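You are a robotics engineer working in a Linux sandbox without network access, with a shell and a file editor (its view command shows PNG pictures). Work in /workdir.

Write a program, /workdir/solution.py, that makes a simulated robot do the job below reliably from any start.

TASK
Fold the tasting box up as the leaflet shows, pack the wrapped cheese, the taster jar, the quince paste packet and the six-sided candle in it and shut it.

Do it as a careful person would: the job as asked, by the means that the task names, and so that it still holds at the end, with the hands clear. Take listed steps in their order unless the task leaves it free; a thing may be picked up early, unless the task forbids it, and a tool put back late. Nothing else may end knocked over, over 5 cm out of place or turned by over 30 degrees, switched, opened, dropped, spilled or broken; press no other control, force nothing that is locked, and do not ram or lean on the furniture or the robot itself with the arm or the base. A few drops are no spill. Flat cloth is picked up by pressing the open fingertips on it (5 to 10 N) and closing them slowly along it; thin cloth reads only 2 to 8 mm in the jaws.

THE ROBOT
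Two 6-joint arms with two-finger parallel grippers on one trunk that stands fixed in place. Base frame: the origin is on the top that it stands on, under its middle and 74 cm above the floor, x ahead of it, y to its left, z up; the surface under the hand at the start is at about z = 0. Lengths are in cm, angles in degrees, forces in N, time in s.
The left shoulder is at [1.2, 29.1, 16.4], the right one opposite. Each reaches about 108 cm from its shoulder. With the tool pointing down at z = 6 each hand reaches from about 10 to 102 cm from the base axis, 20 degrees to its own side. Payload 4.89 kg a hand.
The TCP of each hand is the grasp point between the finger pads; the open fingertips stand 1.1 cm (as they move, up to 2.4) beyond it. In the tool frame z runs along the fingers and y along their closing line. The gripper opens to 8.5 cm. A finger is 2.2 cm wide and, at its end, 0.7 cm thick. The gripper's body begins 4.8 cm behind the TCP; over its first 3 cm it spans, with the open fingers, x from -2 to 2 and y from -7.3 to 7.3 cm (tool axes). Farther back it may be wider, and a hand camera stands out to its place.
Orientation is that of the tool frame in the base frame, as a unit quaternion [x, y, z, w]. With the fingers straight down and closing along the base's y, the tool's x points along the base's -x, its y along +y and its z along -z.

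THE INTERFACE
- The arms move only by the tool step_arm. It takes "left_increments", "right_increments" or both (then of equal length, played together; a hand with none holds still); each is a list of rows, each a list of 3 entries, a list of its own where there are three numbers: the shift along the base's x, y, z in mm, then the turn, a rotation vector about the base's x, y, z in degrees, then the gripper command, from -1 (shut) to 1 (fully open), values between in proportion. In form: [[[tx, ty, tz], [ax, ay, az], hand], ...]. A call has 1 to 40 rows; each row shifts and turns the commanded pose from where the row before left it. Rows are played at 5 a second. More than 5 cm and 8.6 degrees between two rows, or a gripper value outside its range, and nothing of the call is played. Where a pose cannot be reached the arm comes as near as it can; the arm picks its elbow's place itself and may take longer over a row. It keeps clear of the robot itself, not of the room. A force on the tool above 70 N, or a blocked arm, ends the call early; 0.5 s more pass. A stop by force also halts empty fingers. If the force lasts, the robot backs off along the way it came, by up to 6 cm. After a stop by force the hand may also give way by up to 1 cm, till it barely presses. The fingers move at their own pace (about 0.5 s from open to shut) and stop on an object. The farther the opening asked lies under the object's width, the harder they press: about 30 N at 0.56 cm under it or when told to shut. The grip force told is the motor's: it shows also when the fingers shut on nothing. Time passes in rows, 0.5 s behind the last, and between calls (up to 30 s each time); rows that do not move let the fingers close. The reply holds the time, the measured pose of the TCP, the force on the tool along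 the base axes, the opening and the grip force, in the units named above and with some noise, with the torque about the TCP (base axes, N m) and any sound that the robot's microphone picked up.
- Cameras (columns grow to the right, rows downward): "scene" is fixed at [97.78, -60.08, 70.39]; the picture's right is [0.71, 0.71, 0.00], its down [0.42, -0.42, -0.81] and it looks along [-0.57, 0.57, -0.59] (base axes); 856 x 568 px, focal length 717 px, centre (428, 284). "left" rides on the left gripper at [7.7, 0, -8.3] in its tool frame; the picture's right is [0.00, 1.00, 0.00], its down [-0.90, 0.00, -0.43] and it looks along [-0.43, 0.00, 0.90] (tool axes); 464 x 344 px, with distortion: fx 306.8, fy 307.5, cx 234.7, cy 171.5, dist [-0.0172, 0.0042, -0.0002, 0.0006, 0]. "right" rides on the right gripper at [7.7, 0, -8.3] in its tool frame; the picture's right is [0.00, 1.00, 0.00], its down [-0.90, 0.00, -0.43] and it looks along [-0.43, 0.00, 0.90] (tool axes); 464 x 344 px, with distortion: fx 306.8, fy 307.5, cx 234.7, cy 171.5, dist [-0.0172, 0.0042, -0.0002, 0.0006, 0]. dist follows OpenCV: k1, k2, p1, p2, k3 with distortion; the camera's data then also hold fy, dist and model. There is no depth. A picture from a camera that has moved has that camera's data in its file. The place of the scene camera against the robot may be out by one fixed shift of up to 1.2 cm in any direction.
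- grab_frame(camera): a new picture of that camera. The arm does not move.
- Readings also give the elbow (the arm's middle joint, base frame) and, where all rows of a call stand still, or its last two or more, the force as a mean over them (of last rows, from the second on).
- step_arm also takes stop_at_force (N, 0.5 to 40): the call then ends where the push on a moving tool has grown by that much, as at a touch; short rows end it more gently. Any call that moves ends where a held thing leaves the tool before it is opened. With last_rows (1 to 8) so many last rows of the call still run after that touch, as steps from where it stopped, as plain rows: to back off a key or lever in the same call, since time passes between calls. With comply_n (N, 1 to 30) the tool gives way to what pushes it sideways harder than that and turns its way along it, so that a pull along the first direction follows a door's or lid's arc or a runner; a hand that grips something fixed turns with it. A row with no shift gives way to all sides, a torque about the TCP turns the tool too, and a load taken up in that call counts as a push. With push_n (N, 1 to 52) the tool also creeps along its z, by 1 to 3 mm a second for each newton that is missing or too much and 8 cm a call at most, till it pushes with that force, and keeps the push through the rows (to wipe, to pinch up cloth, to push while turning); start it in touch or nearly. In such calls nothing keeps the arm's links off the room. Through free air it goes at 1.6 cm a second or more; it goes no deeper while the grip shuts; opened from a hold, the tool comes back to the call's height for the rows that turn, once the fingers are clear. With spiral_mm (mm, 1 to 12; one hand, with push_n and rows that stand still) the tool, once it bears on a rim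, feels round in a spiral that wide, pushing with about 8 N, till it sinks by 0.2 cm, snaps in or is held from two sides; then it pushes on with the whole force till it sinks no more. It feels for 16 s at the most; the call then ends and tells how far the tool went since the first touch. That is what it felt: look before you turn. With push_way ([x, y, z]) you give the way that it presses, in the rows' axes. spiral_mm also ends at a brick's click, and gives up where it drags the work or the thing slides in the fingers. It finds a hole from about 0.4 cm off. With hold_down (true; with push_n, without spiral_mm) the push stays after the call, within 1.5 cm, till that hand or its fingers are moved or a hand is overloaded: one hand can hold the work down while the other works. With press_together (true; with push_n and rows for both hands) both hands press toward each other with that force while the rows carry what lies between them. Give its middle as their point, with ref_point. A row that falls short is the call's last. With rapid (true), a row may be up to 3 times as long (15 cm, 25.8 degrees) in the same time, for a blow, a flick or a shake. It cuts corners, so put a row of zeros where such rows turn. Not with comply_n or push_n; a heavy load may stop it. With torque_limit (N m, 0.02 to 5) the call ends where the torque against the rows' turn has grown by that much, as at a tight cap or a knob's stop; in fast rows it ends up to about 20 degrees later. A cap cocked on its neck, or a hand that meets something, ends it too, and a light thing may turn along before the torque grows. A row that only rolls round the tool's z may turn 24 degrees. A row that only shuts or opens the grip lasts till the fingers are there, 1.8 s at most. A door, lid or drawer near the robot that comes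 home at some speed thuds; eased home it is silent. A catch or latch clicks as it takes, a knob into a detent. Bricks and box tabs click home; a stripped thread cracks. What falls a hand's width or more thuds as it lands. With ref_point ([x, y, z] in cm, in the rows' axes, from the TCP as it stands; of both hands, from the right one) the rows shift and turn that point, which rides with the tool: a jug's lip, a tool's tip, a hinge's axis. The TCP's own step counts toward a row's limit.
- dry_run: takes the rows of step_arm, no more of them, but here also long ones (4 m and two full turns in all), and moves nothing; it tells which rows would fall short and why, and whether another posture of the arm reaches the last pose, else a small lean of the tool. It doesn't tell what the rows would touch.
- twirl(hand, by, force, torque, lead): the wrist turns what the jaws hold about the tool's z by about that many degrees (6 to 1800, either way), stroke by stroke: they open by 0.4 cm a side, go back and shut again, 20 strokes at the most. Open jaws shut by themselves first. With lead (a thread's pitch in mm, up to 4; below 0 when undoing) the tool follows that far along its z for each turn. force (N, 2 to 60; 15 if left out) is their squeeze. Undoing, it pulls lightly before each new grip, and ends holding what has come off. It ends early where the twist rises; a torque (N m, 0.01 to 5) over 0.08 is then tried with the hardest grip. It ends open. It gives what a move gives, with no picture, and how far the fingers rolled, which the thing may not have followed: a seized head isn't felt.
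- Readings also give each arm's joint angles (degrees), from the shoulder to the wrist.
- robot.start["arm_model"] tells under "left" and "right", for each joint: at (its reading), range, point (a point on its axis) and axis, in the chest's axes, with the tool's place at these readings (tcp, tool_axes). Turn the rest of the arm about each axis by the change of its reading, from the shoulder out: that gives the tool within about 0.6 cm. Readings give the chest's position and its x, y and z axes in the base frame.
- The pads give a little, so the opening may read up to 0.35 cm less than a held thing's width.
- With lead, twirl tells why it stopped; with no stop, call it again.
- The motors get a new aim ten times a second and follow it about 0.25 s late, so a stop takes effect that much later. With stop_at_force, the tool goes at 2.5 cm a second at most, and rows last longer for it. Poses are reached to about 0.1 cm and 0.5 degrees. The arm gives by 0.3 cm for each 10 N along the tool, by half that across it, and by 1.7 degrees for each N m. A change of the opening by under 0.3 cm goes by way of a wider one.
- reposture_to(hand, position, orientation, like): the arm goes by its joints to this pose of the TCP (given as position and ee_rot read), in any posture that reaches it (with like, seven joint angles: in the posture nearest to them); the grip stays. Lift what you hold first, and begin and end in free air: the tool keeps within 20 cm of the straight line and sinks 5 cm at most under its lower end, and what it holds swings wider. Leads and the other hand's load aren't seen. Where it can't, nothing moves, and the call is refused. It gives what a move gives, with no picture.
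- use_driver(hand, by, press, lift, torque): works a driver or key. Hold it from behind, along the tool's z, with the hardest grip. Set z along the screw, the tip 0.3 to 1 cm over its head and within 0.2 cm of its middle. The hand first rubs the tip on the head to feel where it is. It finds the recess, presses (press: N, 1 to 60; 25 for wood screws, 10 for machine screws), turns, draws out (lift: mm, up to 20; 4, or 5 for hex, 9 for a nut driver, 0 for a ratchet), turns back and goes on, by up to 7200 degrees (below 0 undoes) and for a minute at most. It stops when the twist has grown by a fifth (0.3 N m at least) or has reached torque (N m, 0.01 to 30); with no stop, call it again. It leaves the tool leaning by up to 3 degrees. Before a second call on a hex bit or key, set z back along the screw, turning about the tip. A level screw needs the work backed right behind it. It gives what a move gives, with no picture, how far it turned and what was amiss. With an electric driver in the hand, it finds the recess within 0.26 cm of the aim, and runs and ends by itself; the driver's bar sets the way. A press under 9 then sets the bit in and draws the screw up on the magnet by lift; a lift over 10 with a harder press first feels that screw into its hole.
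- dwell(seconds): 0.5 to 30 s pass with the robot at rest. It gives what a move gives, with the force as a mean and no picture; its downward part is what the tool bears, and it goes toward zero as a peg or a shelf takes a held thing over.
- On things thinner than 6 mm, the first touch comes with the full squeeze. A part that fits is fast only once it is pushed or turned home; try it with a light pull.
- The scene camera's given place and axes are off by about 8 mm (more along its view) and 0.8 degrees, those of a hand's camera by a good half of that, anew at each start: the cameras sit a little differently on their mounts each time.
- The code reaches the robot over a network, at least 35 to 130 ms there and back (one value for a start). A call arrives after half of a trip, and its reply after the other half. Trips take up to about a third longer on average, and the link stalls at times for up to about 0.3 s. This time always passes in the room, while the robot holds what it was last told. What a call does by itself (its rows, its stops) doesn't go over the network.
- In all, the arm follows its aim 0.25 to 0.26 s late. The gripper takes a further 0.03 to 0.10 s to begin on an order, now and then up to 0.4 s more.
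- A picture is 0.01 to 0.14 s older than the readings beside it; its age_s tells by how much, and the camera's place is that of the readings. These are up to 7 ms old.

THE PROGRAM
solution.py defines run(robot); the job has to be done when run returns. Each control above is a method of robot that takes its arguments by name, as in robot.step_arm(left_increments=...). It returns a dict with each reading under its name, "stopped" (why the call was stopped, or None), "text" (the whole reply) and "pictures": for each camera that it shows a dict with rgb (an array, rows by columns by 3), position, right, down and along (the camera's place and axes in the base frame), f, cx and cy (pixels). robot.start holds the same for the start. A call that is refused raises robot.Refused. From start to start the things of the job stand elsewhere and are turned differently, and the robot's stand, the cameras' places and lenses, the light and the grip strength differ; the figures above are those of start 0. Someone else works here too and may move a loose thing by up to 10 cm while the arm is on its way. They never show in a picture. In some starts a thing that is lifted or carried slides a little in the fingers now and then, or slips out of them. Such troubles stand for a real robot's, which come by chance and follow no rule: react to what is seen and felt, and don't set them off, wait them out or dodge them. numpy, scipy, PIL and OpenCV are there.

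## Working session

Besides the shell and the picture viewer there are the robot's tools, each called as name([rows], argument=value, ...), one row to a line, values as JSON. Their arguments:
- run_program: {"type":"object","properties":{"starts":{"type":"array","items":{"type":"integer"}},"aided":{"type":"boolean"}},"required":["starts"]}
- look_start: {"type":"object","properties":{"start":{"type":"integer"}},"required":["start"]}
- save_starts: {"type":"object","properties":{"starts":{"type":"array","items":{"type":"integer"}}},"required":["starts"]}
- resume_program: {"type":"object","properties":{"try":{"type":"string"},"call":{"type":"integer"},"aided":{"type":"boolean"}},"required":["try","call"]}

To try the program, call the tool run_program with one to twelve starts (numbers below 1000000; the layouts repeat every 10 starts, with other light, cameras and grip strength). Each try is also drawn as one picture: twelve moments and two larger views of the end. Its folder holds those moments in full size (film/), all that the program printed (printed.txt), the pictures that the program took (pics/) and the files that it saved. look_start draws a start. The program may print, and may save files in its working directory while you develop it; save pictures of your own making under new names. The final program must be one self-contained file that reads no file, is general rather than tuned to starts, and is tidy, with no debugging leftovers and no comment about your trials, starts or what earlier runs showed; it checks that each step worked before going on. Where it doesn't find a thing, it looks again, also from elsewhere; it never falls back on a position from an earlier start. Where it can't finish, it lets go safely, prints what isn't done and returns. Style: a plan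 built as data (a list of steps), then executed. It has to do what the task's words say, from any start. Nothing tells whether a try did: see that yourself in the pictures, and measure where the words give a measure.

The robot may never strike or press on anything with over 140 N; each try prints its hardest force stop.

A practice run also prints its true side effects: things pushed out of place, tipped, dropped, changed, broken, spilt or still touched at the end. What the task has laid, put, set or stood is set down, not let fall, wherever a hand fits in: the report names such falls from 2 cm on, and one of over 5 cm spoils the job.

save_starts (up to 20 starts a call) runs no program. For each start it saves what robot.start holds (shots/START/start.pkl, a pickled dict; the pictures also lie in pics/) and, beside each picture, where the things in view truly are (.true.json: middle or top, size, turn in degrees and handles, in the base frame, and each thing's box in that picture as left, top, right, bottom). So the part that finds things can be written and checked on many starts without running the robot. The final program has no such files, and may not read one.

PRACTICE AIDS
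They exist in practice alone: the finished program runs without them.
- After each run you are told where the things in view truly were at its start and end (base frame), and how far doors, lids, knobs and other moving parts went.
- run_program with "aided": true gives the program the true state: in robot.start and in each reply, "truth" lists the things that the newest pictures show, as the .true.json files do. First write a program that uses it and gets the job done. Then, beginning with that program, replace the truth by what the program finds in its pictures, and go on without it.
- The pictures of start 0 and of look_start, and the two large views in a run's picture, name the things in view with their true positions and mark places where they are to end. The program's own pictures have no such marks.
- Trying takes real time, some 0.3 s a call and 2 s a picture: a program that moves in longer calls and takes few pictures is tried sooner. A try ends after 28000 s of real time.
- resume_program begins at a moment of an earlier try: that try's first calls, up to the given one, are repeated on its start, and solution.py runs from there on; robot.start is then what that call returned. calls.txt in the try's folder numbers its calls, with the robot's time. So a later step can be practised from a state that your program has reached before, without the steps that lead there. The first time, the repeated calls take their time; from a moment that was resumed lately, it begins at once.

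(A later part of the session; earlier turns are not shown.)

```bash
cd /workdir && cat src/a_geometry.py src/b_motion.py src/c_box.py
```

```text
"""Folds the tasting box as its leaflet shows, packs the four things in it and shuts it."""
import re
from collections import namedtuple
from itertools import product

import cv2
import numpy as np
from scipy.ndimage import map_coordinates
from scipy.sparse.csgraph import dijkstra
from scipy.spatial.transform import Rotation

# ---------------------------------------------------------------- geometry (cm, degrees)

HANDS = ('left', 'right')
X, Y, UP = np.eye(3)
OPEN, FINGER = 8.5, 2.2                      # the widest opening and a finger's width
NOWHERE = (0, 0, 0)                          # the place at which a thing's own frame is the base frame

Pose = namedtuple('Pose', 'p R w')          # TCP, tool axes, opening


def sind(a):
    return np.sin(np.radians(a))


def cosd(a):
    return np.cos(np.radians(a))


def unit(v):
    return np.asarray(v, float) / np.linalg.norm(v)


def wrap(a):
    return (a + 180) % 360 - 180


def other(hand):
    return HANDS[hand == 'left']


def steps(a, b, size):
    """Values from a to b, both included, at most `size` apart."""
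    return np.linspace(a, b, max(1, int(np.ceil(abs(b - a) / size))) + 1)


def turn(yaw):
    """Rotation matrices about the vertical."""
    c, s, o = cosd(yaw), sind(yaw), np.zeros_like(yaw, float)
    return np.stack([np.stack(row, -1) for row in ((c, -s, o), (s, c, o), (o, o, o + 1))], -2)


def put(place, points):
    """Points of a thing's own frame in the base frame; a place is (x, y, yaw)."""
    return np.asarray(points, float) @ turn(place[2]).T + [place[0], place[1], 0]


def take(place, points):
    """Points of the base frame in a thing's own frame."""
    return (np.asarray(points, float) - [place[0], place[1], 0]) @ turn(place[2])


def tool(along, camera):
    """Tool axes with the fingers pointing `along` and the camera towards `camera`."""
    z = unit(along)
    x = unit(np.asarray(camera, float) - z * (z @ camera))
    return np.column_stack([x, np.cross(z, x), z])


def tip_length(w):
    """How far the fingertips stand beyond the TCP at an opening."""
    return np.sqrt(32.5 - (w / 2 - .6) ** 2) - 3.29


def tip_pose(tip, along, camera, w=0.):
    """The pose that has the middle between the fingertips at `tip`."""
    R = tool(along, camera)
    return Pose(np.asarray(tip, float) - tip_length(w) * R[:, 2], R, w)


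def heading(azimuth):
    return np.array([cosd(azimuth), sind(azimuth), 0])


def leaning(tip, lean, azimuth, roll=0., w=0.):
    """A hand that leans towards an azimuth; its camera is `roll` degrees on from that side."""
    along = -UP * cosd(lean) - heading(azimuth) * sind(lean)
    return tip_pose(tip, along, cosd(roll) * heading(azimuth) + sind(roll) * heading(azimuth + 90), w)


def placed(place, pose):
    return Pose(put(place, pose.p), turn(place[2]) @ pose.R, pose.w)


def moved(pose, shift=0., w=None):
    return Pose(pose.p + shift, pose.R, pose.w if w is None else w)


# ---------------------------------------------------------------- the arms

SHOULDER = np.array([6, 42, 16.39])
MIRROR = {'left': np.array([1., 1, 1]), 'right': np.array([1., -1, 1])}
JOINT_RANGE = np.array([[-170, 170], [-95, 112], [2, 164], [-66, 273], [12, 168], [-175, 175]], float)
UPPER, FORE, OFFSET, WRIST, REACH = 42.5, 39.2, 13.4, 10., 24.2


def dot(a, b):
    return (a * b).sum(-1)


def arm_plane(q1):
    o = np.zeros_like(q1)
    return np.stack([cosd(q1), -sind(q1), o], -1), np.stack([sind(q1), cosd(q1), o], -1)


def joints(hand, p, R):
    """Joint angles for tool poses (any leading shape); NaN where a pose is out of reach."""
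    z, x = R[..., 2] * MIRROR[hand], R[..., 0] * MIRROR[hand]
    wrist = p * MIRROR[hand] - REACH * z - SHOULDER
    with np.errstate(invalid='ignore', divide='ignore'):
        q1 = -np.degrees(np.arctan2(wrist[..., 1], wrist[..., 0])
                         + np.arcsin(OFFSET / np.hypot(wrist[..., 0], wrist[..., 1])))
        e, n = arm_plane(q1)
        q5 = np.degrees(np.arccos(-dot(z, n)))
        a = np.degrees(np.arctan2(-dot(z, e), -z[..., 2]))
        u = cosd(a)[..., None] * e - sind(a)[..., None] * UP
        r, h = dot(wrist - WRIST * u, e), wrist[..., 2] - WRIST * u[..., 2]
        q3 = np.degrees(np.arccos((r * r + h * h - UPPER ** 2 - FORE ** 2) / (2 * UPPER * FORE)))
    q2 = np.degrees(np.arctan2(r, h) - np.arctan2(FORE * sind(q3), UPPER + FORE * cosd(q3)))
    q6 = np.degrees(np.arctan2(dot(np.cross(u, x), z), -dot(u, x)))
    return np.stack([wrap(q1), q2, q3, (q2 + q3 - a + 66) % 360 - 66, q5, q6], -1)


def skeleton(q):
    """The left arm's sideways axis, elbow, wrist point, wrist axis and tool axes z and x."""
    c = [q[..., i, None] for i in range(6)]
    e, n = arm_plane(q[..., 0])
    elbow = SHOULDER + UPPER * (sind(c[1]) * e + cosd(c[1]) * UP)
    wrist = elbow + FORE * (sind(c[1] + c[2]) * e + cosd(c[1] + c[2]) * UP)
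    a = c[1] + c[2] - c[3]
    u = cosd(a) * e - sind(a) * UP
    z = -sind(c[4]) * (sind(a) * e + cosd(a) * UP) - cosd(c[4]) * n
    return n, elbow, wrist, u, z, np.cross(z, u) * sind(c[5]) - u * cosd(c[5])


def tool_at(hand, q):
    n, _, wrist, u, z, x = skeleton(q)
    z, x = z * MIRROR[hand], x * MIRROR[hand]
    return (wrist - OFFSET * n + WRIST * u) * MIRROR[hand] + REACH * z, np.stack([x, np.cross(z, x), z], -1)


# The arm as balls: first the links from the shoulder out, then the gripper, last the fingers.
LINK_RADII = [7, 6.5] + [6.3] * 2 + [5.2] * 6 + [5.8] * 3 + [4.2] * 7 + [4.4] * 6
GRIPPER = np.array([[0, 0, -26.5, 4.2], [0, 0, -21.5, 4.3], [0, 0, -16.5, 4.1], [0, 0, -12, 3.9], [0, 0, -8, 3.7],
                    [8.2, 0, -9.5, 2.6], [5, 0, -11, 1.8], [-4.2, 1.2, -9.8, 2.1], [-4.2, -1.2, -9.8, 2.1]])
RADII = np.array(LINK_RADII + list(GRIPPER[:, 3]) + [1.9, 1.6, 1.1, 1.1] * 2)
ROOT, OUTER, LINKS, HAND = slice(0, 8), slice(20, None), slice(0, len(LINK_RADII)), slice(len(LINK_RADII), None)
FINGERS = np.isin(np.arange(len(RADII)), len(RADII) - np.array([1, 2, 5, 6]))


def hand_balls(tcp, x, z, w):
    y, w = np.cross(z, x), np.asarray(w, float)[..., None]
    tip = tip_length(w)
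    finger = ((4.5 + .13 * w, -5.8), (1.9 + .38 * w, tip - 5.6), (w / 2 + .2, tip - 2.8), (w / 2 + .1, tip - .9))
    return np.stack([tcp + a * x + b * y + c * z for a, b, c, _ in GRIPPER]
                    + [tcp + s * b * y + c * z for s in (1, -1) for b, c in finger], -2)


def balls(hand, q, w):
    """Middles of the arm's balls for joint angles (..., 6) and openings (...)."""
    n, elbow, wrist, u, z, x = skeleton(q)
    top = SHOULDER + 0 * n
    links = ([top - 11 * UP, top + UP, top - 8 * n, top - 15.5 * n]
             + [top + (elbow - top) * t - 13.8 * n for t in np.arange(1, 7) / 7]
             + [elbow - d * n for d in (2, 8, 14.5)]
             + [elbow + (wrist - elbow) * t - .7 * n for t in np.arange(1, 8) / 8]
             + [wrist - d * n for d in (-1.5, 3.5, 8.5)]
             + [wrist - OFFSET * n + d * u for d in (-1.5, 2.5, 6.5)])
    tcp = wrist - OFFSET * n + WRIST * u + REACH * z
    return np.concatenate([np.stack(links, -2), hand_balls(tcp, x, z, w)], -2) * MIRROR[hand]


def arm_balls(hand, poses):
    """The balls of an arm in each of some poses."""
    p, R, w = map(np.array, zip(*poses))
    return balls(hand, joints(hand, p, R), w)


def gap(a, ra, b, rb):
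    """The least distance between two sets of balls."""
    d2 = dot(a, a)[..., :, None] + dot(b, b)[..., None, :] - 2 * a @ np.swapaxes(b, -1, -2)
    return (np.sqrt(np.maximum(d2, 0)) - ra[:, None] - rb).min((-1, -2))


MAST = np.array([[0, 0, 2.5, 6.2], [5, 0, 10.5, 3.8], [0, 0, 10.5, 4], [-6, 0, 10.5, 3.8]]
                + [[-.2 * (z - 13), 0, z, 3.2] for z in range(15, 90, 5)])


# ---------------------------------------------------------------- moving the arms

class Trouble(Exception):
    """A step did not go as planned."""


class Arms:
    """Plays lists of poses and keeps track of what the arms were told and what they feel."""

    def __init__(self, robot):
        self.robot = robot
        self.last = robot.start
        self.heard = []
        self.aim = {hand: self.pose(hand) for hand in HANDS}

    def pose(self, hand):
        R = Rotation.from_quat(self.last[hand + '_ee_rot']).as_matrix()
        return Pose(np.array(self.last[hand + '_position']), R, min(OPEN, self.width(hand)))

    def width(self, hand):
        return max(0., self.last[hand + '_grip_width'])

    def force(self, hand):
        return np.array(self.last[hand + '_ft_force'])

    def settle(self, hand):
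        """Takes the measured pose as the commanded one; true in free air and after a stop."""
        self.aim[hand] = moved(self.pose(hand), w=self.aim[hand].w)

    def rows(self, hand, way, speed):
        """The rows along a way, each with the pose that it ends at."""
        rows, a = [], self.aim[hand]
        for b in way:
            shift = b.p - a.p
            spin = Rotation.from_matrix(b.R @ a.R.T).as_rotvec(degrees=True)
            n = max(1, int(np.ceil(max(np.linalg.norm(shift) / speed, np.linalg.norm(spin) / 8))))
            row = [list(shift * 10 / n), list(spin / n), float(np.clip(2 * b.w / OPEN - 1, -1, 1))]
            rows += [(row, b)] * n
            a = b
        return rows

    def play(self, ways, speed=3., still=1, **options):
        """Moves along {hand: poses}; tells whether a touch that was asked for ended the move."""
        rows = {hand: self.rows(hand, way, speed) for hand, way in ways.items()}
        count = max(map(len, rows.values())) + still
        for some in rows.values():
            some += [([[0, 0, 0], [0, 0, 0], some[-1][0][2]], some[-1][1])] * (count - len(some))
        for first in range(0, count, 40):
            part = {hand + '_increments': [row for row, _ in some[first:first + 40]] for hand, some in rows.items()}
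            self.last = self.robot.step_arm(**part, **options)
            self.heard += re.findall(r'\w+', ' '.join(re.findall(r'heard: (.*)', self.last['text'])))
            stop = self.last['stopped']
            if not stop:
                continue
            row = re.search(r'row (\d+)', stop)
            done = min(count, first + (int(row.group(1)) if row else 1)) - 1
            for hand, some in rows.items():
                self.aim[hand] = moved(self.pose(hand), w=some[done][1].w)
            if 'as much as was asked' in stop:
                return True
            if 'left the tool' not in stop:
                raise Trouble(stop)
            rest = {hand: list({id(pose): pose for _, pose in some[done:]}.values()) for hand, some in rows.items()}
            return self.play(rest, speed, still, **options)
        self.aim.update({hand: way[-1] for hand, way in ways.items()})
        return False

    def go(self, hand, *way, **options):
        return self.play({hand: list(way)}, **options)

    def shift(self, hand, by, w=None, **options):
        return self.go(hand, moved(self.aim[hand], by, w), **options)

    def touch(self, hand, by, force=3):
        return self.shift(hand, by, speed=.2, still=0, stop_at_force=force)

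    def press(self, hand, direction, force, **options):
        self.shift(hand, 0, still=5, push_n=force, push_way=list(direction), **options)

    def back_off(self, hand, by, w=None):
        """Leaves a contact, in which the commanded pose may have crept."""
        self.shift(hand, by, w, still=2)
        self.settle(hand)


# ---------------------------------------------------------------- the box, the leaflet and the things

# The box's frame has its origin under the middle of the base and y towards the lid.
RIGHT, LEFT, BACK, FRONT = 1, -1, 1, -1
SIDE_NAME, END_NAME = {RIGHT: 'right', LEFT: 'left'}, {BACK: 'back', FRONT: 'front'}
CARD, WALL, LID, FLAP, WING = .3, 5.3, 18.29, 4.4, 4.5
SIDE_X, EAR_Y, FRONT_Y, BACK_Y, WING_X = 9.12, 9.3, -9.7, 9.65, 8.7
LID_Y = BACK_Y + WALL
FLAP_Y = LID_Y + LID

Panel = namedtuple('Panel', 'parent at out outline')       # the crease's place and the way from it to the panel


def both_sides(*half):
    return list(half) + [(-x, y) for x, y in reversed(half)]


PANELS = {
    'base': Panel(None, (0, BACK_Y), (0, -1), both_sides((SIDE_X, FRONT_Y), (SIDE_X, BACK_Y))),
    'front wall': Panel('base', (0, FRONT_Y), (0, -1), both_sides((9.1, -15), (9.1, FRONT_Y))),
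    'wall top': Panel('front wall', (0, -15), (0, -1), both_sides((8.9, -15.62), (8.9, -15))),
    'inner wall': Panel('wall top', (0, -15.62), (0, -1), both_sides((8.6, -20.72), (8.9, -15.62))),
    'back wall': Panel('base', (0, BACK_Y), (0, 1), both_sides((9.1, BACK_Y), (9.1, LID_Y))),
    'lid': Panel('back wall', (0, LID_Y), (0, 1), both_sides((WING_X, LID_Y), (WING_X, FLAP_Y))),
    'flap': Panel('lid', (0, FLAP_Y), (0, 1), both_sides((8.25, FLAP_Y), (7.05, 37.68))),
}
for side, word in SIDE_NAME.items():
    PANELS[f'{word} side'] = Panel('base', (side * SIDE_X, 0), (side, 0), np.array(
        [(SIDE_X, -EAR_Y), (14.48, -EAR_Y), (14.48, EAR_Y), (SIDE_X, EAR_Y)]) * (side, 1))
    PANELS[f'{word} wing'] = Panel('lid', (side * WING_X, 0), (side, 0), np.array(
        [(WING_X, 15.3), (10, 15.85), (11.2, 17), (12.4, 18.8), (13.25, 20.6), (13.25, 30.75), (WING_X, 32.55)]) * (side, 1))
    for end, which in END_NAME.items():
        PANELS[f'{word} {which} ear'] = Panel(f'{word} side', (0, end * EAR_Y), (0, end), np.array(
            [(9.32, EAR_Y), (14.26, EAR_Y), (14.26, 13.3), (13.3, 15.27), (9.32, 15.27)]) * (side, end))


def panel_frames(place, angles):
    """For each panel the rotation and shift from the flat blank to the base frame."""
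    frames = {None: (turn(place[2]), put(place, [0, 0, 0]))}
    for name, panel in PANELS.items():
        R, t = frames[panel.parent]
        x, y = panel.out
        K, a = np.array([[0, 0, -x], [0, 0, -y], [x, y, 0]]), angles.get(name, 0)
        bend, at = np.eye(3) + sind(a) * K + (1 - cosd(a)) * K @ K, np.array([*panel.at, CARD / 2])
        frames[name] = R @ bend, t + R @ (at - bend @ at)
    return frames


def panel_corners(angles):
    """The corners of each panel in the box's frame."""
    frames = panel_frames((0, 0, 0), angles)
    return {name: np.asarray(panel.outline) @ frames[name][0][:, :2].T + frames[name][1] for name, panel in PANELS.items()}


def box_slabs(place, angles):
    """The panels as slabs: middle, axes and half sizes."""
    frames, slabs = panel_frames(place, angles), []
    for name, panel in PANELS.items():
        (R, t), low, high = frames[name], np.min(panel.outline, 0), np.max(panel.outline, 0)
        slabs.append((R @ [*(low + high) / 2, CARD / 2] + t, R, np.array([*(high - low) / 2, CARD / 2])))
    return slabs


def slab_gap(points, slabs):
    """The distance from each point to the nearest slab."""
    least = np.full(points.shape[:-1], 99. ** 2)
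    for middle, R, half in slabs:
        beyond = np.maximum(np.abs((points - middle) @ R) - half, 0)
        least = np.minimum(least, np.einsum('...i,...i', beyond, beyond))
    return np.sqrt(least)


# The leaflet's frame has its origin under the middle of the board's lower edge and y towards its back.
BOARD_WIDTH, BOARD_LENGTH, BOARD_SLOPE, FOOT = 42., 29.7, 63., 19.3
BOARD_UP = np.array([0, cosd(BOARD_SLOPE), sind(BOARD_SLOPE)])


def leaflet_slabs(place):
    R = turn(place[2])
    board = R @ np.column_stack([X, BOARD_UP, np.cross(X, BOARD_UP)])
    return [(put(place, BOARD_UP * BOARD_LENGTH / 2), board, np.array([BOARD_WIDTH / 2, BOARD_LENGTH / 2, .3])),
            (put(place, [0, FOOT / 2, 0]), R, np.array([BOARD_WIDTH / 2, FOOT / 2, .5])),
            (put(place, [0, 13, 7]), R, np.array([1, 5, 7]))]


def polygon(corners, width):
    """A regular outline that is `width` across its flats, with a flat towards x."""
    a = (np.arange(corners) + .5) * 360 / corners
    return np.column_stack([cosd(a), sind(a)]) * width / 2 / cosd(180 / corners)


# Each thing is gripped across its own x; after `period` degrees it looks the same again.
Thing = namedtuple('Thing', 'outline height period middle rim')
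THINGS = {
    'cheese': Thing(polygon(24, 5.2), 2.8, 15, 'white', 'white'),
    'jar': Thing(polygon(24, 4.8), 3.1, 15, 'white', 'yellow'),
    'quince paste': Thing(np.array(both_sides((2.2, -3.3), (2.2, 3.3))), 2.4, 180, 'red', 'red'),
    'candle': Thing(polygon(6, 4.3), 2.6, 60, 'yellow', 'yellow'),
}


def thing_slab(name, place):
    thing = THINGS[name]
    return put(place, [0, 0, thing.height / 2]), turn(place[2]), np.array([*thing.outline.max(0), thing.height / 2])


def grasp(name, lean=0, roll=0):
    """The hand's pose on a thing, in the thing's frame."""
    tip = 1.7 * UP - .8 * (UP * cosd(lean) + Y * sind(lean)) + .6 * sind(lean) * UP
    return leaning(tip, lean, 90, roll, 2 * THINGS[name].outline[:, 0].max())
```

```bash
cd /workdir && cat src/d_sight.py
```

```text
# ---------------------------------------------------------------- seeing

def ramp(value, low, high):
    return np.clip((value - low) / (high - low), 0, 1)


def tints(rgb):
    """Red against green and green against blue, free of brightness."""
    log = np.log(rgb + 6)
    return log[..., 0] - log[..., 1], log[..., 1] - log[..., 2]


def like_card(rgb):
    a, b = tints(rgb)
    return ramp(a, .03, .11) * ramp(a, .62, .48) * ramp(b, .1, .2) * ramp(b, .85, .65)


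def like_table(rgb):
    a, b = tints(rgb)
    return ramp(a, -.14, -.24) * ramp(b, .22, .14) * ramp(b, -.3, -.2)


def like_background(rgb):
    a, b = tints(rgb)
    return ramp(a + np.minimum(b, 0), -.04, -.14)


def like_paper(rgb):
    a, b = tints(rgb)
    return ramp(a, -.14, -.06) * ramp(a, .2, .12) * ramp(b, -.14, -.05) * ramp(b, .32, .2) * ramp(rgb[..., 1], 45, 70)


def like_red(rgb):
    a, b = tints(rgb)
    return ramp(a, .5, .8) * ramp(b, .6, .4)


def like_yellow(rgb):
    a, b = tints(rgb)
    return ramp(a, -.05, .03) * ramp(b, .55, .8)


def like_thing(rgb):
    return 1 - like_background(rgb)


LOOKS = {'white': like_paper, 'red': like_red, 'yellow': like_yellow}


class View:
    """A picture, its camera and the robot's own parts that hide something in it."""

    def __init__(self, camera, picture, poses, fixes):
        self.camera, self.fixes = camera, fixes
        self.rgb = picture['rgb'].astype(np.float32)
        self.position = np.array(picture['position'], float)
        self.axes = np.column_stack([picture[name] for name in ('right', 'down', 'along')])
        self.focal = np.array([picture['f'], picture.get('fy', picture['f'])])
        self.centre = np.array([picture['cx'], picture['cy']])
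        self.dist = picture.get('dist', np.zeros(5))
        coarse = np.dstack(np.meshgrid(*(np.arange(2, n + 2, 4) for n in self.rgb.shape[1::-1])))
        self.rays = np.dstack([(coarse - self.centre) / self.focal, np.ones(coarse.shape[:2])]) @ self.axes.T
        self.depth = first_hit(self.position, self.rays, robot_balls(poses, camera))

    @property
    def eye(self):
        return self.position + self.axes @ self.fixes[self.camera][:3]

    def project(self, points):
        """Pixels of points, and whether they lie in the picture."""
        axes = self.axes @ Rotation.from_rotvec(self.fixes[self.camera][3:], degrees=True).as_matrix()
        d = (points - self.eye) @ axes
        x, y = np.clip(np.moveaxis(d[..., :2] / np.maximum(d[..., 2:], .1), -1, 0), -1.5, 1.5)
        k1, k2, p1, p2, k3 = self.dist
        r = x * x + y * y
        s = 1 + r * (k1 + r * (k2 + r * k3))
        pixels = self.centre + self.focal * np.stack([x * s + 2 * p1 * x * y + p2 * (r + 2 * x * x),
                                                      y * s + 2 * p2 * x * y + p1 * (r + 2 * y * y)], -1)
        return pixels, (d[..., 2] > 3) & ((pixels > 4) & (pixels < np.array(self.rgb.shape[1::-1]) - 5)).all(-1)

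    def colours(self, pixels):
        return np.stack([map_coordinates(self.rgb[..., c], [pixels[..., 1], pixels[..., 0]], order=1, mode='nearest')
                         for c in range(3)], -1)

    def shows(self, points):
        """Pixels of points, and whether nothing of the robot is in the way."""
        pixels, seen = self.project(points)
        column, row = (pixels[seen] // 4).astype(int).T
        seen[seen] = self.depth[row, column] > np.linalg.norm(points[seen] - self.eye, axis=-1)
        return pixels, seen


def robot_balls(poses, camera):
    """The balls (x, y, z, radius) of the robot that may be in a camera's way."""
    parts = [MAST]
    for hand, pose in poses.items():
        some = np.column_stack([arm_balls(hand, [pose])[0], RADII])
        parts.append(np.vstack([some[LINKS], some[-8:]]) if hand == camera else some)
    return np.vstack(parts)


def first_hit(eye, rays, parts):
    """How far each ray goes from the eye before it meets one of the balls."""
    middles = parts[:, :3] - eye
    along = rays / np.linalg.norm(rays, axis=-1, keepdims=True) @ middles.T
    hit = (dot(middles, middles) - along ** 2 < (parts[:, 3] + .2) ** 2) & (along > 0)
    return np.where(hit, along, np.inf).min(-1)


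def border(outline, spacing=.7):
    """Points along a convex outline, each with its outward normal."""
    outline, found = np.asarray(outline, float), []
    for a, b in zip(outline, np.roll(outline, -1, 0)):
        normal = unit([b[1] - a[1], a[0] - b[0]])
        normal *= np.sign(normal @ (a - outline.mean(0)))
        n = max(1, round(np.linalg.norm(b - a) / spacing))
        found += [[*(a + (b - a) * (k + .5) / n), 0, *normal, 0] for k in range(n)]
    return np.array(found)


BORDERS = [border(panel.outline) for panel in PANELS.values()]
EDGE_PANEL = np.repeat(np.arange(len(PANELS)), [len(some) for some in BORDERS])
EDGE_POINT, EDGE_NORMAL = np.split(np.vstack(BORDERS), 2, 1)
EDGE_POINT[(EDGE_POINT[:, 1] < -20.7) & (np.abs(np.abs(EDGE_POINT[:, 0]) - 5) < 1.7), 1] -= .28      # the tabs
BLOOM = .45                                 # pixels by which bright card spreads over the dark table


def carried(frames, panels, points):
    """Points of the flat blank, each taken along by its panel."""
    R, t = (np.array([frames[name][i] for name in PANELS])[panels] for i in (0, 1))
    return (R @ points[..., None])[..., 0] + t


def silhouette(frames, eye):
    """The box's outline as an eye sees it: panels, points of the blank, and points just outside of them."""
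    at = carried(frames, EDGE_PANEL, EDGE_POINT)
    up, out = (carried(frames, EDGE_PANEL, EDGE_POINT + d) - at for d in (UP, EDGE_NORMAL))
    ray = at + up * CARD / 2 - eye
    upper = (dot(up, ray) < 0) != (dot(out, ray) < 0)
    at = at + up * CARD * upper[:, None]
    away = np.cross(np.cross(up, out), ray)
    away *= np.sign(dot(away, out + up * np.where(upper, 1, -1)[:, None]))[:, None]
    beside = at + .5 * away / np.linalg.norm(away, axis=1, keepdims=True)
    free = np.ones(len(at), bool)
    for name, edge in zip(PANELS, BORDERS):
        R, t = frames[name]
        origin, rays = (eye - t) @ R, (beside - eye) @ R
        hit = origin + rays * ((CARD / 2 - origin[2]) / rays[:, 2:])
        free &= (hit @ edge[:, 3:].T - dot(edge[:, :3], edge[:, 3:])).max(1) > .15
    return EDGE_PANEL[free], (EDGE_POINT + UP * CARD * upper[:, None])[free], beside[free]


def find_edges(view, frames, reach):
    """Where the picture has the box's outline, looking `reach` cm to both sides of the expected one."""
    panels, points, beside = silhouette(frames, view.eye)
    at = carried(frames, panels, points)
    pixels, seen = view.shows(at)
    panels, points, at, beside, pixels = (a[seen] for a in (panels, points, at, beside, pixels))
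    normals = view.project(beside)[0] - pixels
    scale = 2 * np.linalg.norm(normals, axis=1, keepdims=True)
    normals *= 2 / scale
    far = int(np.clip(reach * scale.max(initial=0), 2, 40))
    s = np.arange(-far - 4, far + 5)
    colours = view.colours(pixels[:, None] + s[:, None] * normals[:, None])
    card, back, s = like_card(colours), like_background(colours), s[4:-4]
    fit = np.minimum(card[:, :-8] + card[:, 1:-7] + card[:, 2:-6], back[:, 6:-2] + back[:, 7:-1] + back[:, 8:]) / 3
    step = colours[:, 3:-5, 0] - colours[:, 5:-3, 0]
    fit = (fit > .6) * (np.abs(s) <= reach * scale + 2) * np.maximum(step, 0) / (1 + np.abs(s) / (reach * scale + 2))
    found, pixels = fit.max(1) > 6, pixels + s[fit.argmax(1), None] * normals
    colours = view.colours(pixels[:, None] + np.arange(-3.5, 3.6, .5)[:, None] * normals[:, None])
    warmth = colours @ [1, -.6, -.2]
    inner, outer = warmth[:, :3].mean(1, keepdims=True), warmth[:, -3:].mean(1, keepdims=True)
    offset = ((warmth[:, 3:-3] - outer) / np.maximum(inner - outer, 1)).sum(1) / 2 - 2.25
    found &= np.abs(offset) < 1.5
    return [a[found] for a in (panels, points, pixels + (offset[:, None] - BLOOM) * normals, normals, scale[:, 0])], len(found)


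Fit = namedtuple('Fit', 'place angles doubt share count')
MOUNT_ERROR = {'left': [.3] * 3 + [.35] * 3, 'right': [.3] * 3 + [.35] * 3, 'scene': [.6] * 3 + [.6] * 3}


def fit_box(views, place, angles, loose, reaches=(1.2, .6, .3), cameras=()):
    """Fits the box's place, the `loose` angles (name: spread) and the `cameras`' mounts to the outline in views."""
    fixes = views[0].fixes
    prior = np.concatenate([place, [angles.get(name, 0) for name in loose], np.zeros(6 * len(cameras))])
    spread = np.concatenate([[3, 3, 10], list(loose.values())] + [MOUNT_ERROR[name] for name in cameras])
    x = np.concatenate([prior[:3 + len(loose)]] + [fixes[name] for name in cameras])

    def frames_of(x):
        fixes.update(zip(cameras, x[3 + len(loose):].reshape(-1, 6)))
        return panel_frames(x[:3], {**angles, **dict(zip(loose, x[3:]))})

    def misses(x):
        frames = frames_of(x)
        return np.concatenate([dot(view.project(carried(frames, panels, points))[0] - pixels, normals)
                               / np.hypot(1, .06 * scale) for view, (panels, points, pixels, normals, scale) in edges])

    for reach in reaches:
        edges, expected = zip(*(find_edges(view, frames_of(x), reach) for view in views))
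        edges = list(zip(views, edges))
        for width in (1 + 5 * reach, .5 + 3 * reach, .5 + reach):
            miss = misses(x)
            slope = np.column_stack([(misses(x + d) - miss) / .01 for d in .01 * np.eye(len(x))])
            weighed = slope.T / (1 + (miss / width) ** 2) ** 2 / 3
            spreads = np.linalg.inv(weighed @ slope + np.diag(spread ** -2.))
            x = x - spreads @ (weighed @ miss + (x - prior) / spread ** 2)
    good = int((np.abs(misses(x)) < 1.5).sum())
    doubt = np.sqrt(np.diag(spreads))
    return Fit(x[:3], {**angles, **dict(zip(loose, x[3:]))}, dict(zip(['x', 'y', 'yaw', *loose], doubt)),
               good / max(1, sum(expected)), good)


def card_evidence(view, inside):
    """The picture at a quarter of its size: 1 for card over the table, -1 for bare table, else 0."""
    rgb = cv2.resize(view.rgb, view.depth.shape[::-1], interpolation=cv2.INTER_AREA)
    ground = view.position - view.rays * view.position[2] / np.minimum(view.rays[..., 2:], -.01)
    return (like_card(rgb) * (inside(ground) > 1.5) - like_table(rgb)) * np.isinf(view.depth)


def search_box(views, inside, place, angles, loose, unsure):
    """Shifts the box and bends its `loose` panels till they cover the card in the views; `unsure` ones may be anywhere."""
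    evidence = [card_evidence(view, inside) for view in views]
    prior = np.array([*place, *(angles.get(name, 0) for name in loose)], float)
    spread = np.array([3, 3, 10, *(40 if name in unsure else size for name, size in loose.items())])
    cuts = np.cumsum([len(some) for some in BORDERS])[:-1]

    def merit(x):
        frames = panel_frames(x[:3], {**angles, **dict(zip(loose, x[3:]))})
        points, total = carried(frames, EDGE_PANEL, EDGE_POINT + UP * CARD / 2), 0
        for view, chart in zip(views, evidence):
            mask = np.zeros(chart.shape, np.uint8)
            for outline in np.split(np.int32(view.project(points)[0] * 4 - 6), cuts):
                cv2.fillPoly(mask, [outline], 1, shift=4)
            total += chart[mask > 0].sum()
        return total - 8 * (((x - prior) / spread) ** 2).sum()

    x, axes = prior, np.diag([1, 1, 2] + [5] * len(loose))
    best = merit(x)
    for size in (4, 2, 1, .5):
        moves = [sign * size * axis for axis in axes for sign in (1, -1)]
        moves += [k * axes[3 + list(loose).index(name)] for name in unsure for k in range(-27, 16, 3) if size > 1]
        for _ in range(6):
            before = best
            for move in moves:
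                if (x + move)[3:].min(initial=0) > -60 and (tried := merit(x + move)) > best:
                    best, x = tried, x + move
            if best == before:
                break
    return x[:3], {**angles, **dict(zip(loose, x[3:]))}


def plan_view(views, like, z, xs, ys):
    """A level plane as the views show it: 1 where it looks alike, -1 where not, 0 where it is not seen."""
    points = np.dstack([*np.meshgrid(xs, ys, indexing='ij'), np.full((len(xs), len(ys)), z)])
    total, weight = np.zeros(points.shape[:2]), np.full(points.shape[:2], .02)
    for view in views:
        pixels, seen = view.shows(points)
        near = (50 / np.linalg.norm(points[seen] - view.eye, axis=-1)) ** 2
        total[seen] += near * (2 * like(view.colours(pixels[seen])) - 1)
        weight[seen] += near
    return total / weight


def match(views, pattern, area, cell, yaws, allowed=None):
    """The best place in an area (x0, x1, y0, y1) for a pattern: layers of look, height, points and weight."""
    half = int(max(np.linalg.norm(points, axis=1).max() for _, _, points, _ in pattern) / cell) + 2
    xs, ys = (np.arange(a - half * cell, b + (half + 1) * cell, cell) for a, b in (area[:2], area[2:]))
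    planes = {key: plan_view(views, *key, xs, ys) for key in {layer[:2] for layer in pattern}}
    spots = np.dstack(np.meshgrid(xs[half:-half], ys[half:-half], indexing='ij'))
    barred = 0 if allowed is None else 9 * ~allowed(spots)
    best = -np.inf, None
    for yaw in yaws:
        score = 0
        for like, z, points, weight in pattern:
            kernel = np.zeros((2 * half + 1,) * 2)
            np.add.at(kernel, tuple(np.rint(points @ turn(yaw)[:2, :2].T / cell).astype(int).T + half), weight / len(points))
            score = score + cv2.filter2D(planes[like, z], -1, kernel)[half:-half, half:-half]
        score = score - barred
        if score.max() > best[0]:
            best = score.max(), np.array([*spots[score >= score.max()][0], yaw])
    return best


def band(outlines, low, high, cell):
    """Points that lie from `low` to `high` outside of some convex outlines (under 0: inside)."""
    corners = np.vstack(outlines)
    points = np.dstack(np.meshgrid(*(np.arange(a - high, b + high, cell) for a, b in
                                     zip(corners.min(0), corners.max(0))))).reshape(-1, 2)
    edges = [border(outline, 99) for outline in outlines]
    out = np.min([(points @ e[:, 3:5].T - dot(e[:, :3], e[:, 3:])).max(1) for e in edges], 0)
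    return points[(out >= low) & (out <= high)]


def box_pattern(angles):
    lying = [corners[:, :2] for corners in panel_corners(angles).values() if corners[:, 2].max() < 2.5]
    return [(like_card, .2, band(lying, -99, .1, 1), .6), (like_card, .2, band(lying, .6, 3.5, 1), -.4)]


def leaflet_pattern():
    half, across = BOARD_WIDTH / 2, np.arange(-20.5, 21)
    pattern = [(like_table, 0, np.array([(x, y) for x in across for y in (-1, -2)]), .15)]
    for up in (1, 8, 15, 22, 28.5):
        _, y, z = BOARD_UP * up
        pattern += [(like_paper, z, np.array([(x, y) for x in across]), .11),
                    (like_paper, z, np.array([(s * (half + x), y) for s in (1, -1) for x in (1, 2, 3)]), -.04)]
    _, y, z = BOARD_UP * (BOARD_LENGTH + 2)
    return pattern + [(like_paper, z, np.array([(x, y) for x in across]), -.1)]


def thing_pattern(thing, cell):
    outline = [thing.outline]
    return [(like_thing, thing.height / 2, band(outline, -9, -.1, cell), .25),
            (like_thing, thing.height / 2, band(outline, .2, 1.1, cell), -.3),
            (LOOKS[thing.middle], thing.height, band(outline, -9, -1, cell), .25),
            (LOOKS[thing.rim], thing.height - .3, band(outline, -.45, -.05, cell), .2)]


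def find_table(views):
    """The table's top as a rectangle: its place and half sizes."""
    xs, ys = np.arange(-45, 100, .5), np.arange(-100, 100, .5)
    top = cv2.morphologyEx(np.uint8(plan_view(views, like_table, 0, xs, ys) > .1), cv2.MORPH_OPEN, np.ones((7, 7)))
    _, labels, stats, _ = cv2.connectedComponentsWithStats(top)
    big = stats[:, cv2.CC_STAT_AREA] > .08 * top.sum()
    i, j = np.nonzero(top * big[labels])
    middle, size, yaw = cv2.minAreaRect(np.float32(np.column_stack([xs[i], ys[j]])))
    return np.array([*middle, yaw]), np.array(size) / 2 + .7
```

```bash
cd /workdir && cat src/e_room.py
```

```text
# ---------------------------------------------------------------- planning

FEET = np.array([[0, 0, 6.3], [6, 42, 7.7], [6, -42, 7.7]])        # x, y, radius of the mast's and the arms' feet
TIGHT, ROOMY, AMPLE = .6, 1.3, 4.                                  # clearances: to go on, to aim for, and enough

Part = namedtuple('Part', 'way helps')                             # key poses of one hand, and choices for the other
Variant = namedtuple('Variant', 'how parts')
Choice = namedtuple('Choice', 'score hand how ways helps')


def stacked(ways):
    """Ways of equal length as one pose of arrays."""
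    return Pose(*(np.array([[pose[i] for pose in way] for way in ways]) for i in range(3)))


def spread_over(places, points):
    """Points of the box's frame at each of many places."""
    return np.asarray(points, float) @ np.swapaxes(turn(places[:, 2]), 1, 2) + (places * [1, 1, 0])[:, None]


def seen_from(places, points):
    """Points of the base frame in the box's frame at each of many places."""
    return (points - (places * [1, 1, 0])[:, None]) @ turn(places[:, 2])


class Footprint:
    """How far it is from some panels, seen from above, in any of some states."""

    def __init__(self, states, names=PANELS):
        chart = np.ones((400, 400), np.uint8)
        for corners, name in product(map(panel_corners, states), names):
            cv2.fillConvexPoly(chart, np.int32(np.rint(corners[name][:, 1::-1] * 2 + 200)), 0)
        self.far = np.minimum(cv2.distanceTransform(chart, cv2.DIST_L2, 5) / 2, 99)

    def gaps(self, places, circles):
        """The gap to each circle (x, y, radius) at each place."""
        cells = np.clip(np.rint(seen_from(places, circles * [1, 1, 0]) * 2 + 200), 0, 399).astype(int)
        return self.far[cells[..., 0], cells[..., 1]] - circles[:, 2]


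class Room:
    """What is known of the table and of all that is on it."""

    def __init__(self):
        self.table = self.leaflet = self.place = None
        self.angles, self.things, self.packed = {}, {}, set()

    def inside(self, points):
        """How far points lie inside the table's edge."""
        place, half = self.table
        return (half - np.abs((points[..., :2] - place[:2]) @ turn(place[2])[:2, :2])).min(-1)

    def fixed_circles(self):
        if self.leaflet is None:
            return FEET
        rim = border(both_sides((BOARD_WIDTH / 2, 0), (BOARD_WIDTH / 2, FOOT)), 2)[:, :3]
        return np.vstack([FEET, put(self.leaflet, rim) + [0, 0, .5]])

    def thing_circles(self, names):
        return np.reshape([[*self.things[name][:2], np.linalg.norm(THINGS[name].outline, axis=1).max()]
                           for name in names], (-1, 3))

    def slabs(self, things=(), box=False):
        """The leaflet, some things and, if asked for, those panels of the box that do not lie flat."""
        panels = box_slabs(self.place, self.angles) if box and self.place is not None else []
        return ((leaflet_slabs(self.leaflet) if self.leaflet is not None else [])
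                + [thing_slab(name, self.things[name]) for name in things] + [slab for slab in panels if slab[0][2] > .8])

    @staticmethod
    def clearance(hand, q, w, slabs):
        """An arm's balls, and how clear it is of its joints' stops, the table, the mast, itself and some slabs."""
        B = balls(hand, q, w)
        return B, np.nan_to_num(np.min([
            np.minimum(q - JOINT_RANGE[:, 0], JOINT_RANGE[:, 1] - q).min(-1) / 3,
            (B[..., 2] - RADII)[..., 2:-8].min(-1), gap(B, RADII, MAST[:, :3], MAST[:, 3]),
            gap(B[..., OUTER, :], RADII[OUTER], B[..., ROOT, :], RADII[ROOT]),
            (slab_gap(B, slabs) - RADII)[..., 2:].min(-1)], 0), nan=-99)

    def clear_at(self, hand, poses, slabs):
        p, R, w = map(np.array, zip(*poses))
        return self.clearance(hand, joints(hand, p, R), w, slabs)

    def reach(self, hand, places, ways, slabs, tall=()):
        """An arm's balls and least clearance for each place of the box and each way."""
        ways, R = stacked(ways), turn(places[:, 2])[:, None, None]
        q = joints(hand, (R @ ways.p[..., None])[..., 0] + (places * [1, 1, 0])[:, None, None], R @ ways.R)
        B, clear = self.clearance(hand, q, ways.w, slabs)
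        if tall:
            links = seen_from(places, B[..., LINKS, :].reshape(len(places), -1, 3)).reshape(B[..., LINKS, :].shape)
            clear = np.fmin(clear, (slab_gap(links, tall) - RADII[LINKS]).min(-1))
        return B, np.where(np.ptp(q[..., 5], axis=-1) < 180, clear.min(-1), -99)

    def best_help(self, hand, places, part, slabs, tall, least, enough):
        """For each place, the clearance of a part with the best help of the other hand, and which that is."""
        B, own = (a[:, 0] for a in self.reach(hand, places, [part.way], slabs, tall))
        which = np.zeros(len(places), int)
        if part.helps is None:
            return own, which
        best, first = np.full(len(places), -99.), 0
        while first < len(part.helps):
            left = np.flatnonzero((own > least) & (best < np.minimum(own, enough)))
            if not len(left):
                break
            some = part.helps[first:first + 1 + 300 // len(left)]
            C, clear = self.reach(other(hand), places[left], some, slabs, tall)
            apart = np.minimum(gap(B[left, None], RADII, C[..., LINKS, :], RADII[LINKS]),
                               gap(B[left, None][..., LINKS, :], RADII[LINKS], C[..., HAND, :], RADII[HAND]))
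            clear = np.fmin(np.minimum(clear, np.minimum(own[left, None], enough)), apart.min(-1) + .5)
            better = clear.max(1) > best[left]
            best[left[better]], which[left[better]] = clear.max(1)[better], first + clear.argmax(1)[better]
            first += len(some)
        return best, which

    def choose(self, step, things):
        """The best way to do a step where the box is, clear of some things; None if there is none."""
        here, slabs, best = self.place[None], self.slabs(things), None
        if (self.inside(put(self.place, step.rests)).min() < 0
                or step.sweep.gaps(here, self.fixed_circles()).min() < 0
                or step.sweep.gaps(here, self.thing_circles(things)).min(initial=9) < 0):
            return None
        for variant, hand in product(step.options, HANDS):
            least = best.score if best else TIGHT
            found = [self.best_help(hand, here, part, slabs, step.tall, least, AMPLE) for part in variant.parts]
            score = min(AMPLE, *(clear[0] for clear, _ in found))
            if score > least:
                best = Choice(score, hand, variant.how, [part.way for part in variant.parts],
                              [part.helps and part.helps[i[0]] for part, (_, i) in zip(variant.parts, found)])
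        return best

    def suits(self, step, places, need):
        """Whether a step can be done at each of many places."""
        fit = ((self.inside(spread_over(places, step.rests)).min(1) > 1.2)
               & (step.footprint.gaps(places, self.fixed_circles()).min(1) > 1))
        done, slabs = np.zeros(len(places), bool), self.slabs()
        for variant, hand in product(step.options, HANDS):
            left = np.flatnonzero(fit & ~done)
            for part in variant.parts:
                if len(left):
                    left = left[self.best_help(hand, places[left], part, slabs, step.tall, need, need + .1)[0] > need]
            done[left] = True
        return done

    def slide_gaps(self, goals, circles):
        """The least gap to each circle on the straight slide to each goal."""
        footprint = Footprint([self.angles])
        return np.min([footprint.gaps(self.place + t * (goals - self.place), circles) for t in steps(1 / 8, 1, 1 / 8)], 0)

    def better_place(self, coming, turns):
        """A place within a straight slide at which the next step, and as many more as may be, can be done."""
        goals = self.place + np.array(list(product(range(-24, 37, 2), range(-42, 43, 3), turns)))
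        goals = goals[self.inside(spread_over(goals, coming[0].rests)).min(1) > 1.2]
        circles = self.fixed_circles()
        now = Footprint([self.angles]).gaps(self.place[None], circles)
        goals = goals[(self.slide_gaps(goals, circles) >= np.minimum(now - .3, .6)).all(1)]
        for need in (ROOMY + .8, ROOMY + .2, TIGHT + .3):
            left = goals[self.suits(coming[0], goals, need)] if len(goals) else goals
            if len(left) >= 8:
                break
        if not len(left):
            return None
        cost = (np.linalg.norm((left - self.place)[:, :2], axis=1) + .3 * np.abs(left[:, 2] - self.place[2])
                + 25 * (self.slide_gaps(left, self.thing_circles(self.things)) < 1.5).sum(1))
        alive = np.argsort(cost)[:1500]
        for step in coming[1:]:
            if len(alive):
                alive = alive[self.suits(step, left[alive], need)]
                cost[alive] -= 8
        return left[cost.argmin()]

    def best_stroke(self, grips, move):
        """The hand, the grip and the largest part of a move of the box that it can make with that grip."""
        tall = [slab for slab in box_slabs(NOWHERE, self.angles) if slab[0][2] > 6]
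        places = self.place + steps(0, 1, 1 / 6)[:, None] * move
        ways = [[moved(grip, 7 * UP), grip] for grip in grips]
        clear = np.array([np.minimum.accumulate(self.reach(hand, places, ways, self.slabs(), tall)[1]) for hand in HANDS])
        merit = np.where(clear > TIGHT, np.minimum(clear, AMPLE) + 4 * np.arange(7)[:, None], -99)[:, 1:]
        hand, part, grip = np.unravel_index(merit.argmax(), merit.shape)
        if merit.max() < 0:
            raise Trouble('no hand can slide the box')
        return HANDS[hand], grips[grip], (part + 1) / 6

    def free_places(self, name, goal, hands):
        """Places for a thing that are out of the box's way up to its goal, and that some hands can reach upright."""
        spots = np.array([(x, y, 2.6) for x in range(12, 80, 4) for y in range(-84, 85, 4)])
        others = np.vstack([self.fixed_circles(), self.thing_circles(set(self.things) - {name})])
        spots = spots[(self.inside(spots) > 6) & (np.linalg.norm((spots[:, None] - others)[..., :2], axis=2) - others[:, 2] > 9).all(1)]
        away = Footprint([{}]).gaps(self.place + steps(0, 1, 1 / 6)[:, None] * (goal - self.place), spots).min(0)
        cost = np.linalg.norm((spots - self.things[name])[:, :2], axis=1) - 4 * np.minimum(away, 18)
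        places = np.array([(*spots[i, :2], yaw) for i in np.argsort(cost) if away[i] > 7 for yaw in range(0, 360, 90)]).reshape(-1, 3)
        way = [moved(grasp(name), 10 * UP), grasp(name)]
        fit = {hand: self.reach(hand, places, [way], self.slabs())[1][:, 0] > 3 for hand in HANDS}
        return np.vstack([places[fit[hand] & fit[second]][:8] for hand in hands for second in HANDS])

    def best_carry(self, name, goals, leans):
        """The hand, its grasp, and the thing's place as it is taken up and as it is set down at one of some goals."""
        starts = self.things[name] + np.outer(np.arange(0, 360, max(30, THINGS[name].period)), UP)
        others, best = [thing for thing in self.things if thing != name], (-99, None)
        for lean, roll, hand in product(leans, (0, 180), HANDS):
            grip = grasp(name, lean, roll)
            wide = moved(grip, w=min(OPEN, grip.w + 2))
            first = self.reach(hand, starts, [[moved(wide, 10 * UP), wide]], self.slabs(others, box=True))[1][:, 0]
            second = self.reach(hand, goals, [[moved(grip, 10 * UP), grip]], self.slabs(others))[1][:, 0]
            spins = [joints(hand, put(place, grip.p), turn(place[2]) @ grip.R)[5] for place in (*starts, *goals)]
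            swing = np.nan_to_num(np.abs(np.subtract.outer(spins[:len(starts)], spins[len(starts):])))
            clear = np.minimum.outer(first, second)
            far = np.linalg.norm((starts[0] - SHOULDER * MIRROR[hand])[:2]) + np.linalg.norm((goals - starts[0])[:, :2], axis=1)
            merit = np.minimum(clear, 3) - swing / 400 - lean / 40 - far / 40
            i, j = np.unravel_index(np.where(clear > TIGHT, merit, -99).argmax(), merit.shape)
            if clear[i, j] > TIGHT and merit[i, j] > best[0]:
                best = merit[i, j], hand, grip, starts[i], goals[j]
        return best[1:] if best[1] else None

    def route(self, hand, start, goal, second, w, room):
        """Joint angles from one pose to another that keep some `room` to all things and to the second arm's balls."""
        slabs = self.slabs(self.things, box=True)
        weights = np.array([1.6, 1.6, 1.2, .7, .7, .5])

        def clearance(q):
            B, clear = self.clearance(hand, q, np.full(len(q), w), slabs)
            return np.fmin(np.minimum(clear, (B[..., 2] - RADII)[:, -8:].min(1) - 1), gap(B, RADII, second, RADII) + .5)

        def free(a, b):
            q = np.linspace(a, b, 2 + int(np.abs((b - a) * weights).max() / 2))
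            need = np.minimum(room, (ends - .15 + .04 * np.linalg.norm((q[:, None] - nodes[:2]) * weights, axis=2)).min(1))
            return (clearance(q) > need).all()

        vias = [moved(pose, up * UP) for up in (0, 5, 10, 16, 24) for pose in (start, goal)]
        nodes = joints(hand, np.array([pose.p for pose in vias]), np.array([pose.R for pose in vias]))
        ends = clearance(nodes[:2])
        if ends[0] < -50 or ends[1] < 0:
            return None
        random = np.random.default_rng(0)
        for count in (0, 60) if room > 2 else (0, 60, 300):
            between = nodes[0] + random.random((count, 6)) * (nodes[1] - nodes[0])
            between[::2, 1:3] = random.uniform([-30, 50], [30, 110], (count // 2, 2))
            between += random.normal(0, [15, 10, 12, 0, 8, 30], (count, 6))
            between[:, 3] = between[:, 1] + between[:, 2] - random.uniform(*np.sort(nodes[:2] @ [0, 1, 1, -1, 0, 0]) + [-10, 10], count)
            nodes = np.vstack([nodes, between])
            nodes = np.vstack([nodes[:2], nodes[2:][clearance(nodes[2:]) > room + .2]])
            lengths = np.linalg.norm((nodes[:, None] - nodes) * weights, axis=2) + 8
            for _ in range(20 + count):
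                cost, before = dijkstra(lengths, indices=1, return_predecessors=True)
                if np.isinf(cost[0]):
                    break
                path = [0]
                while path[-1] != 1:
                    path.append(before[path[-1]])
                blocked = [(i, j) for i, j in zip(path, path[1:]) if not free(nodes[i], nodes[j])]
                if not blocked:
                    return nodes[path]
                for i, j in blocked:
                    lengths[i, j] = lengths[j, i] = 0
        return None
```

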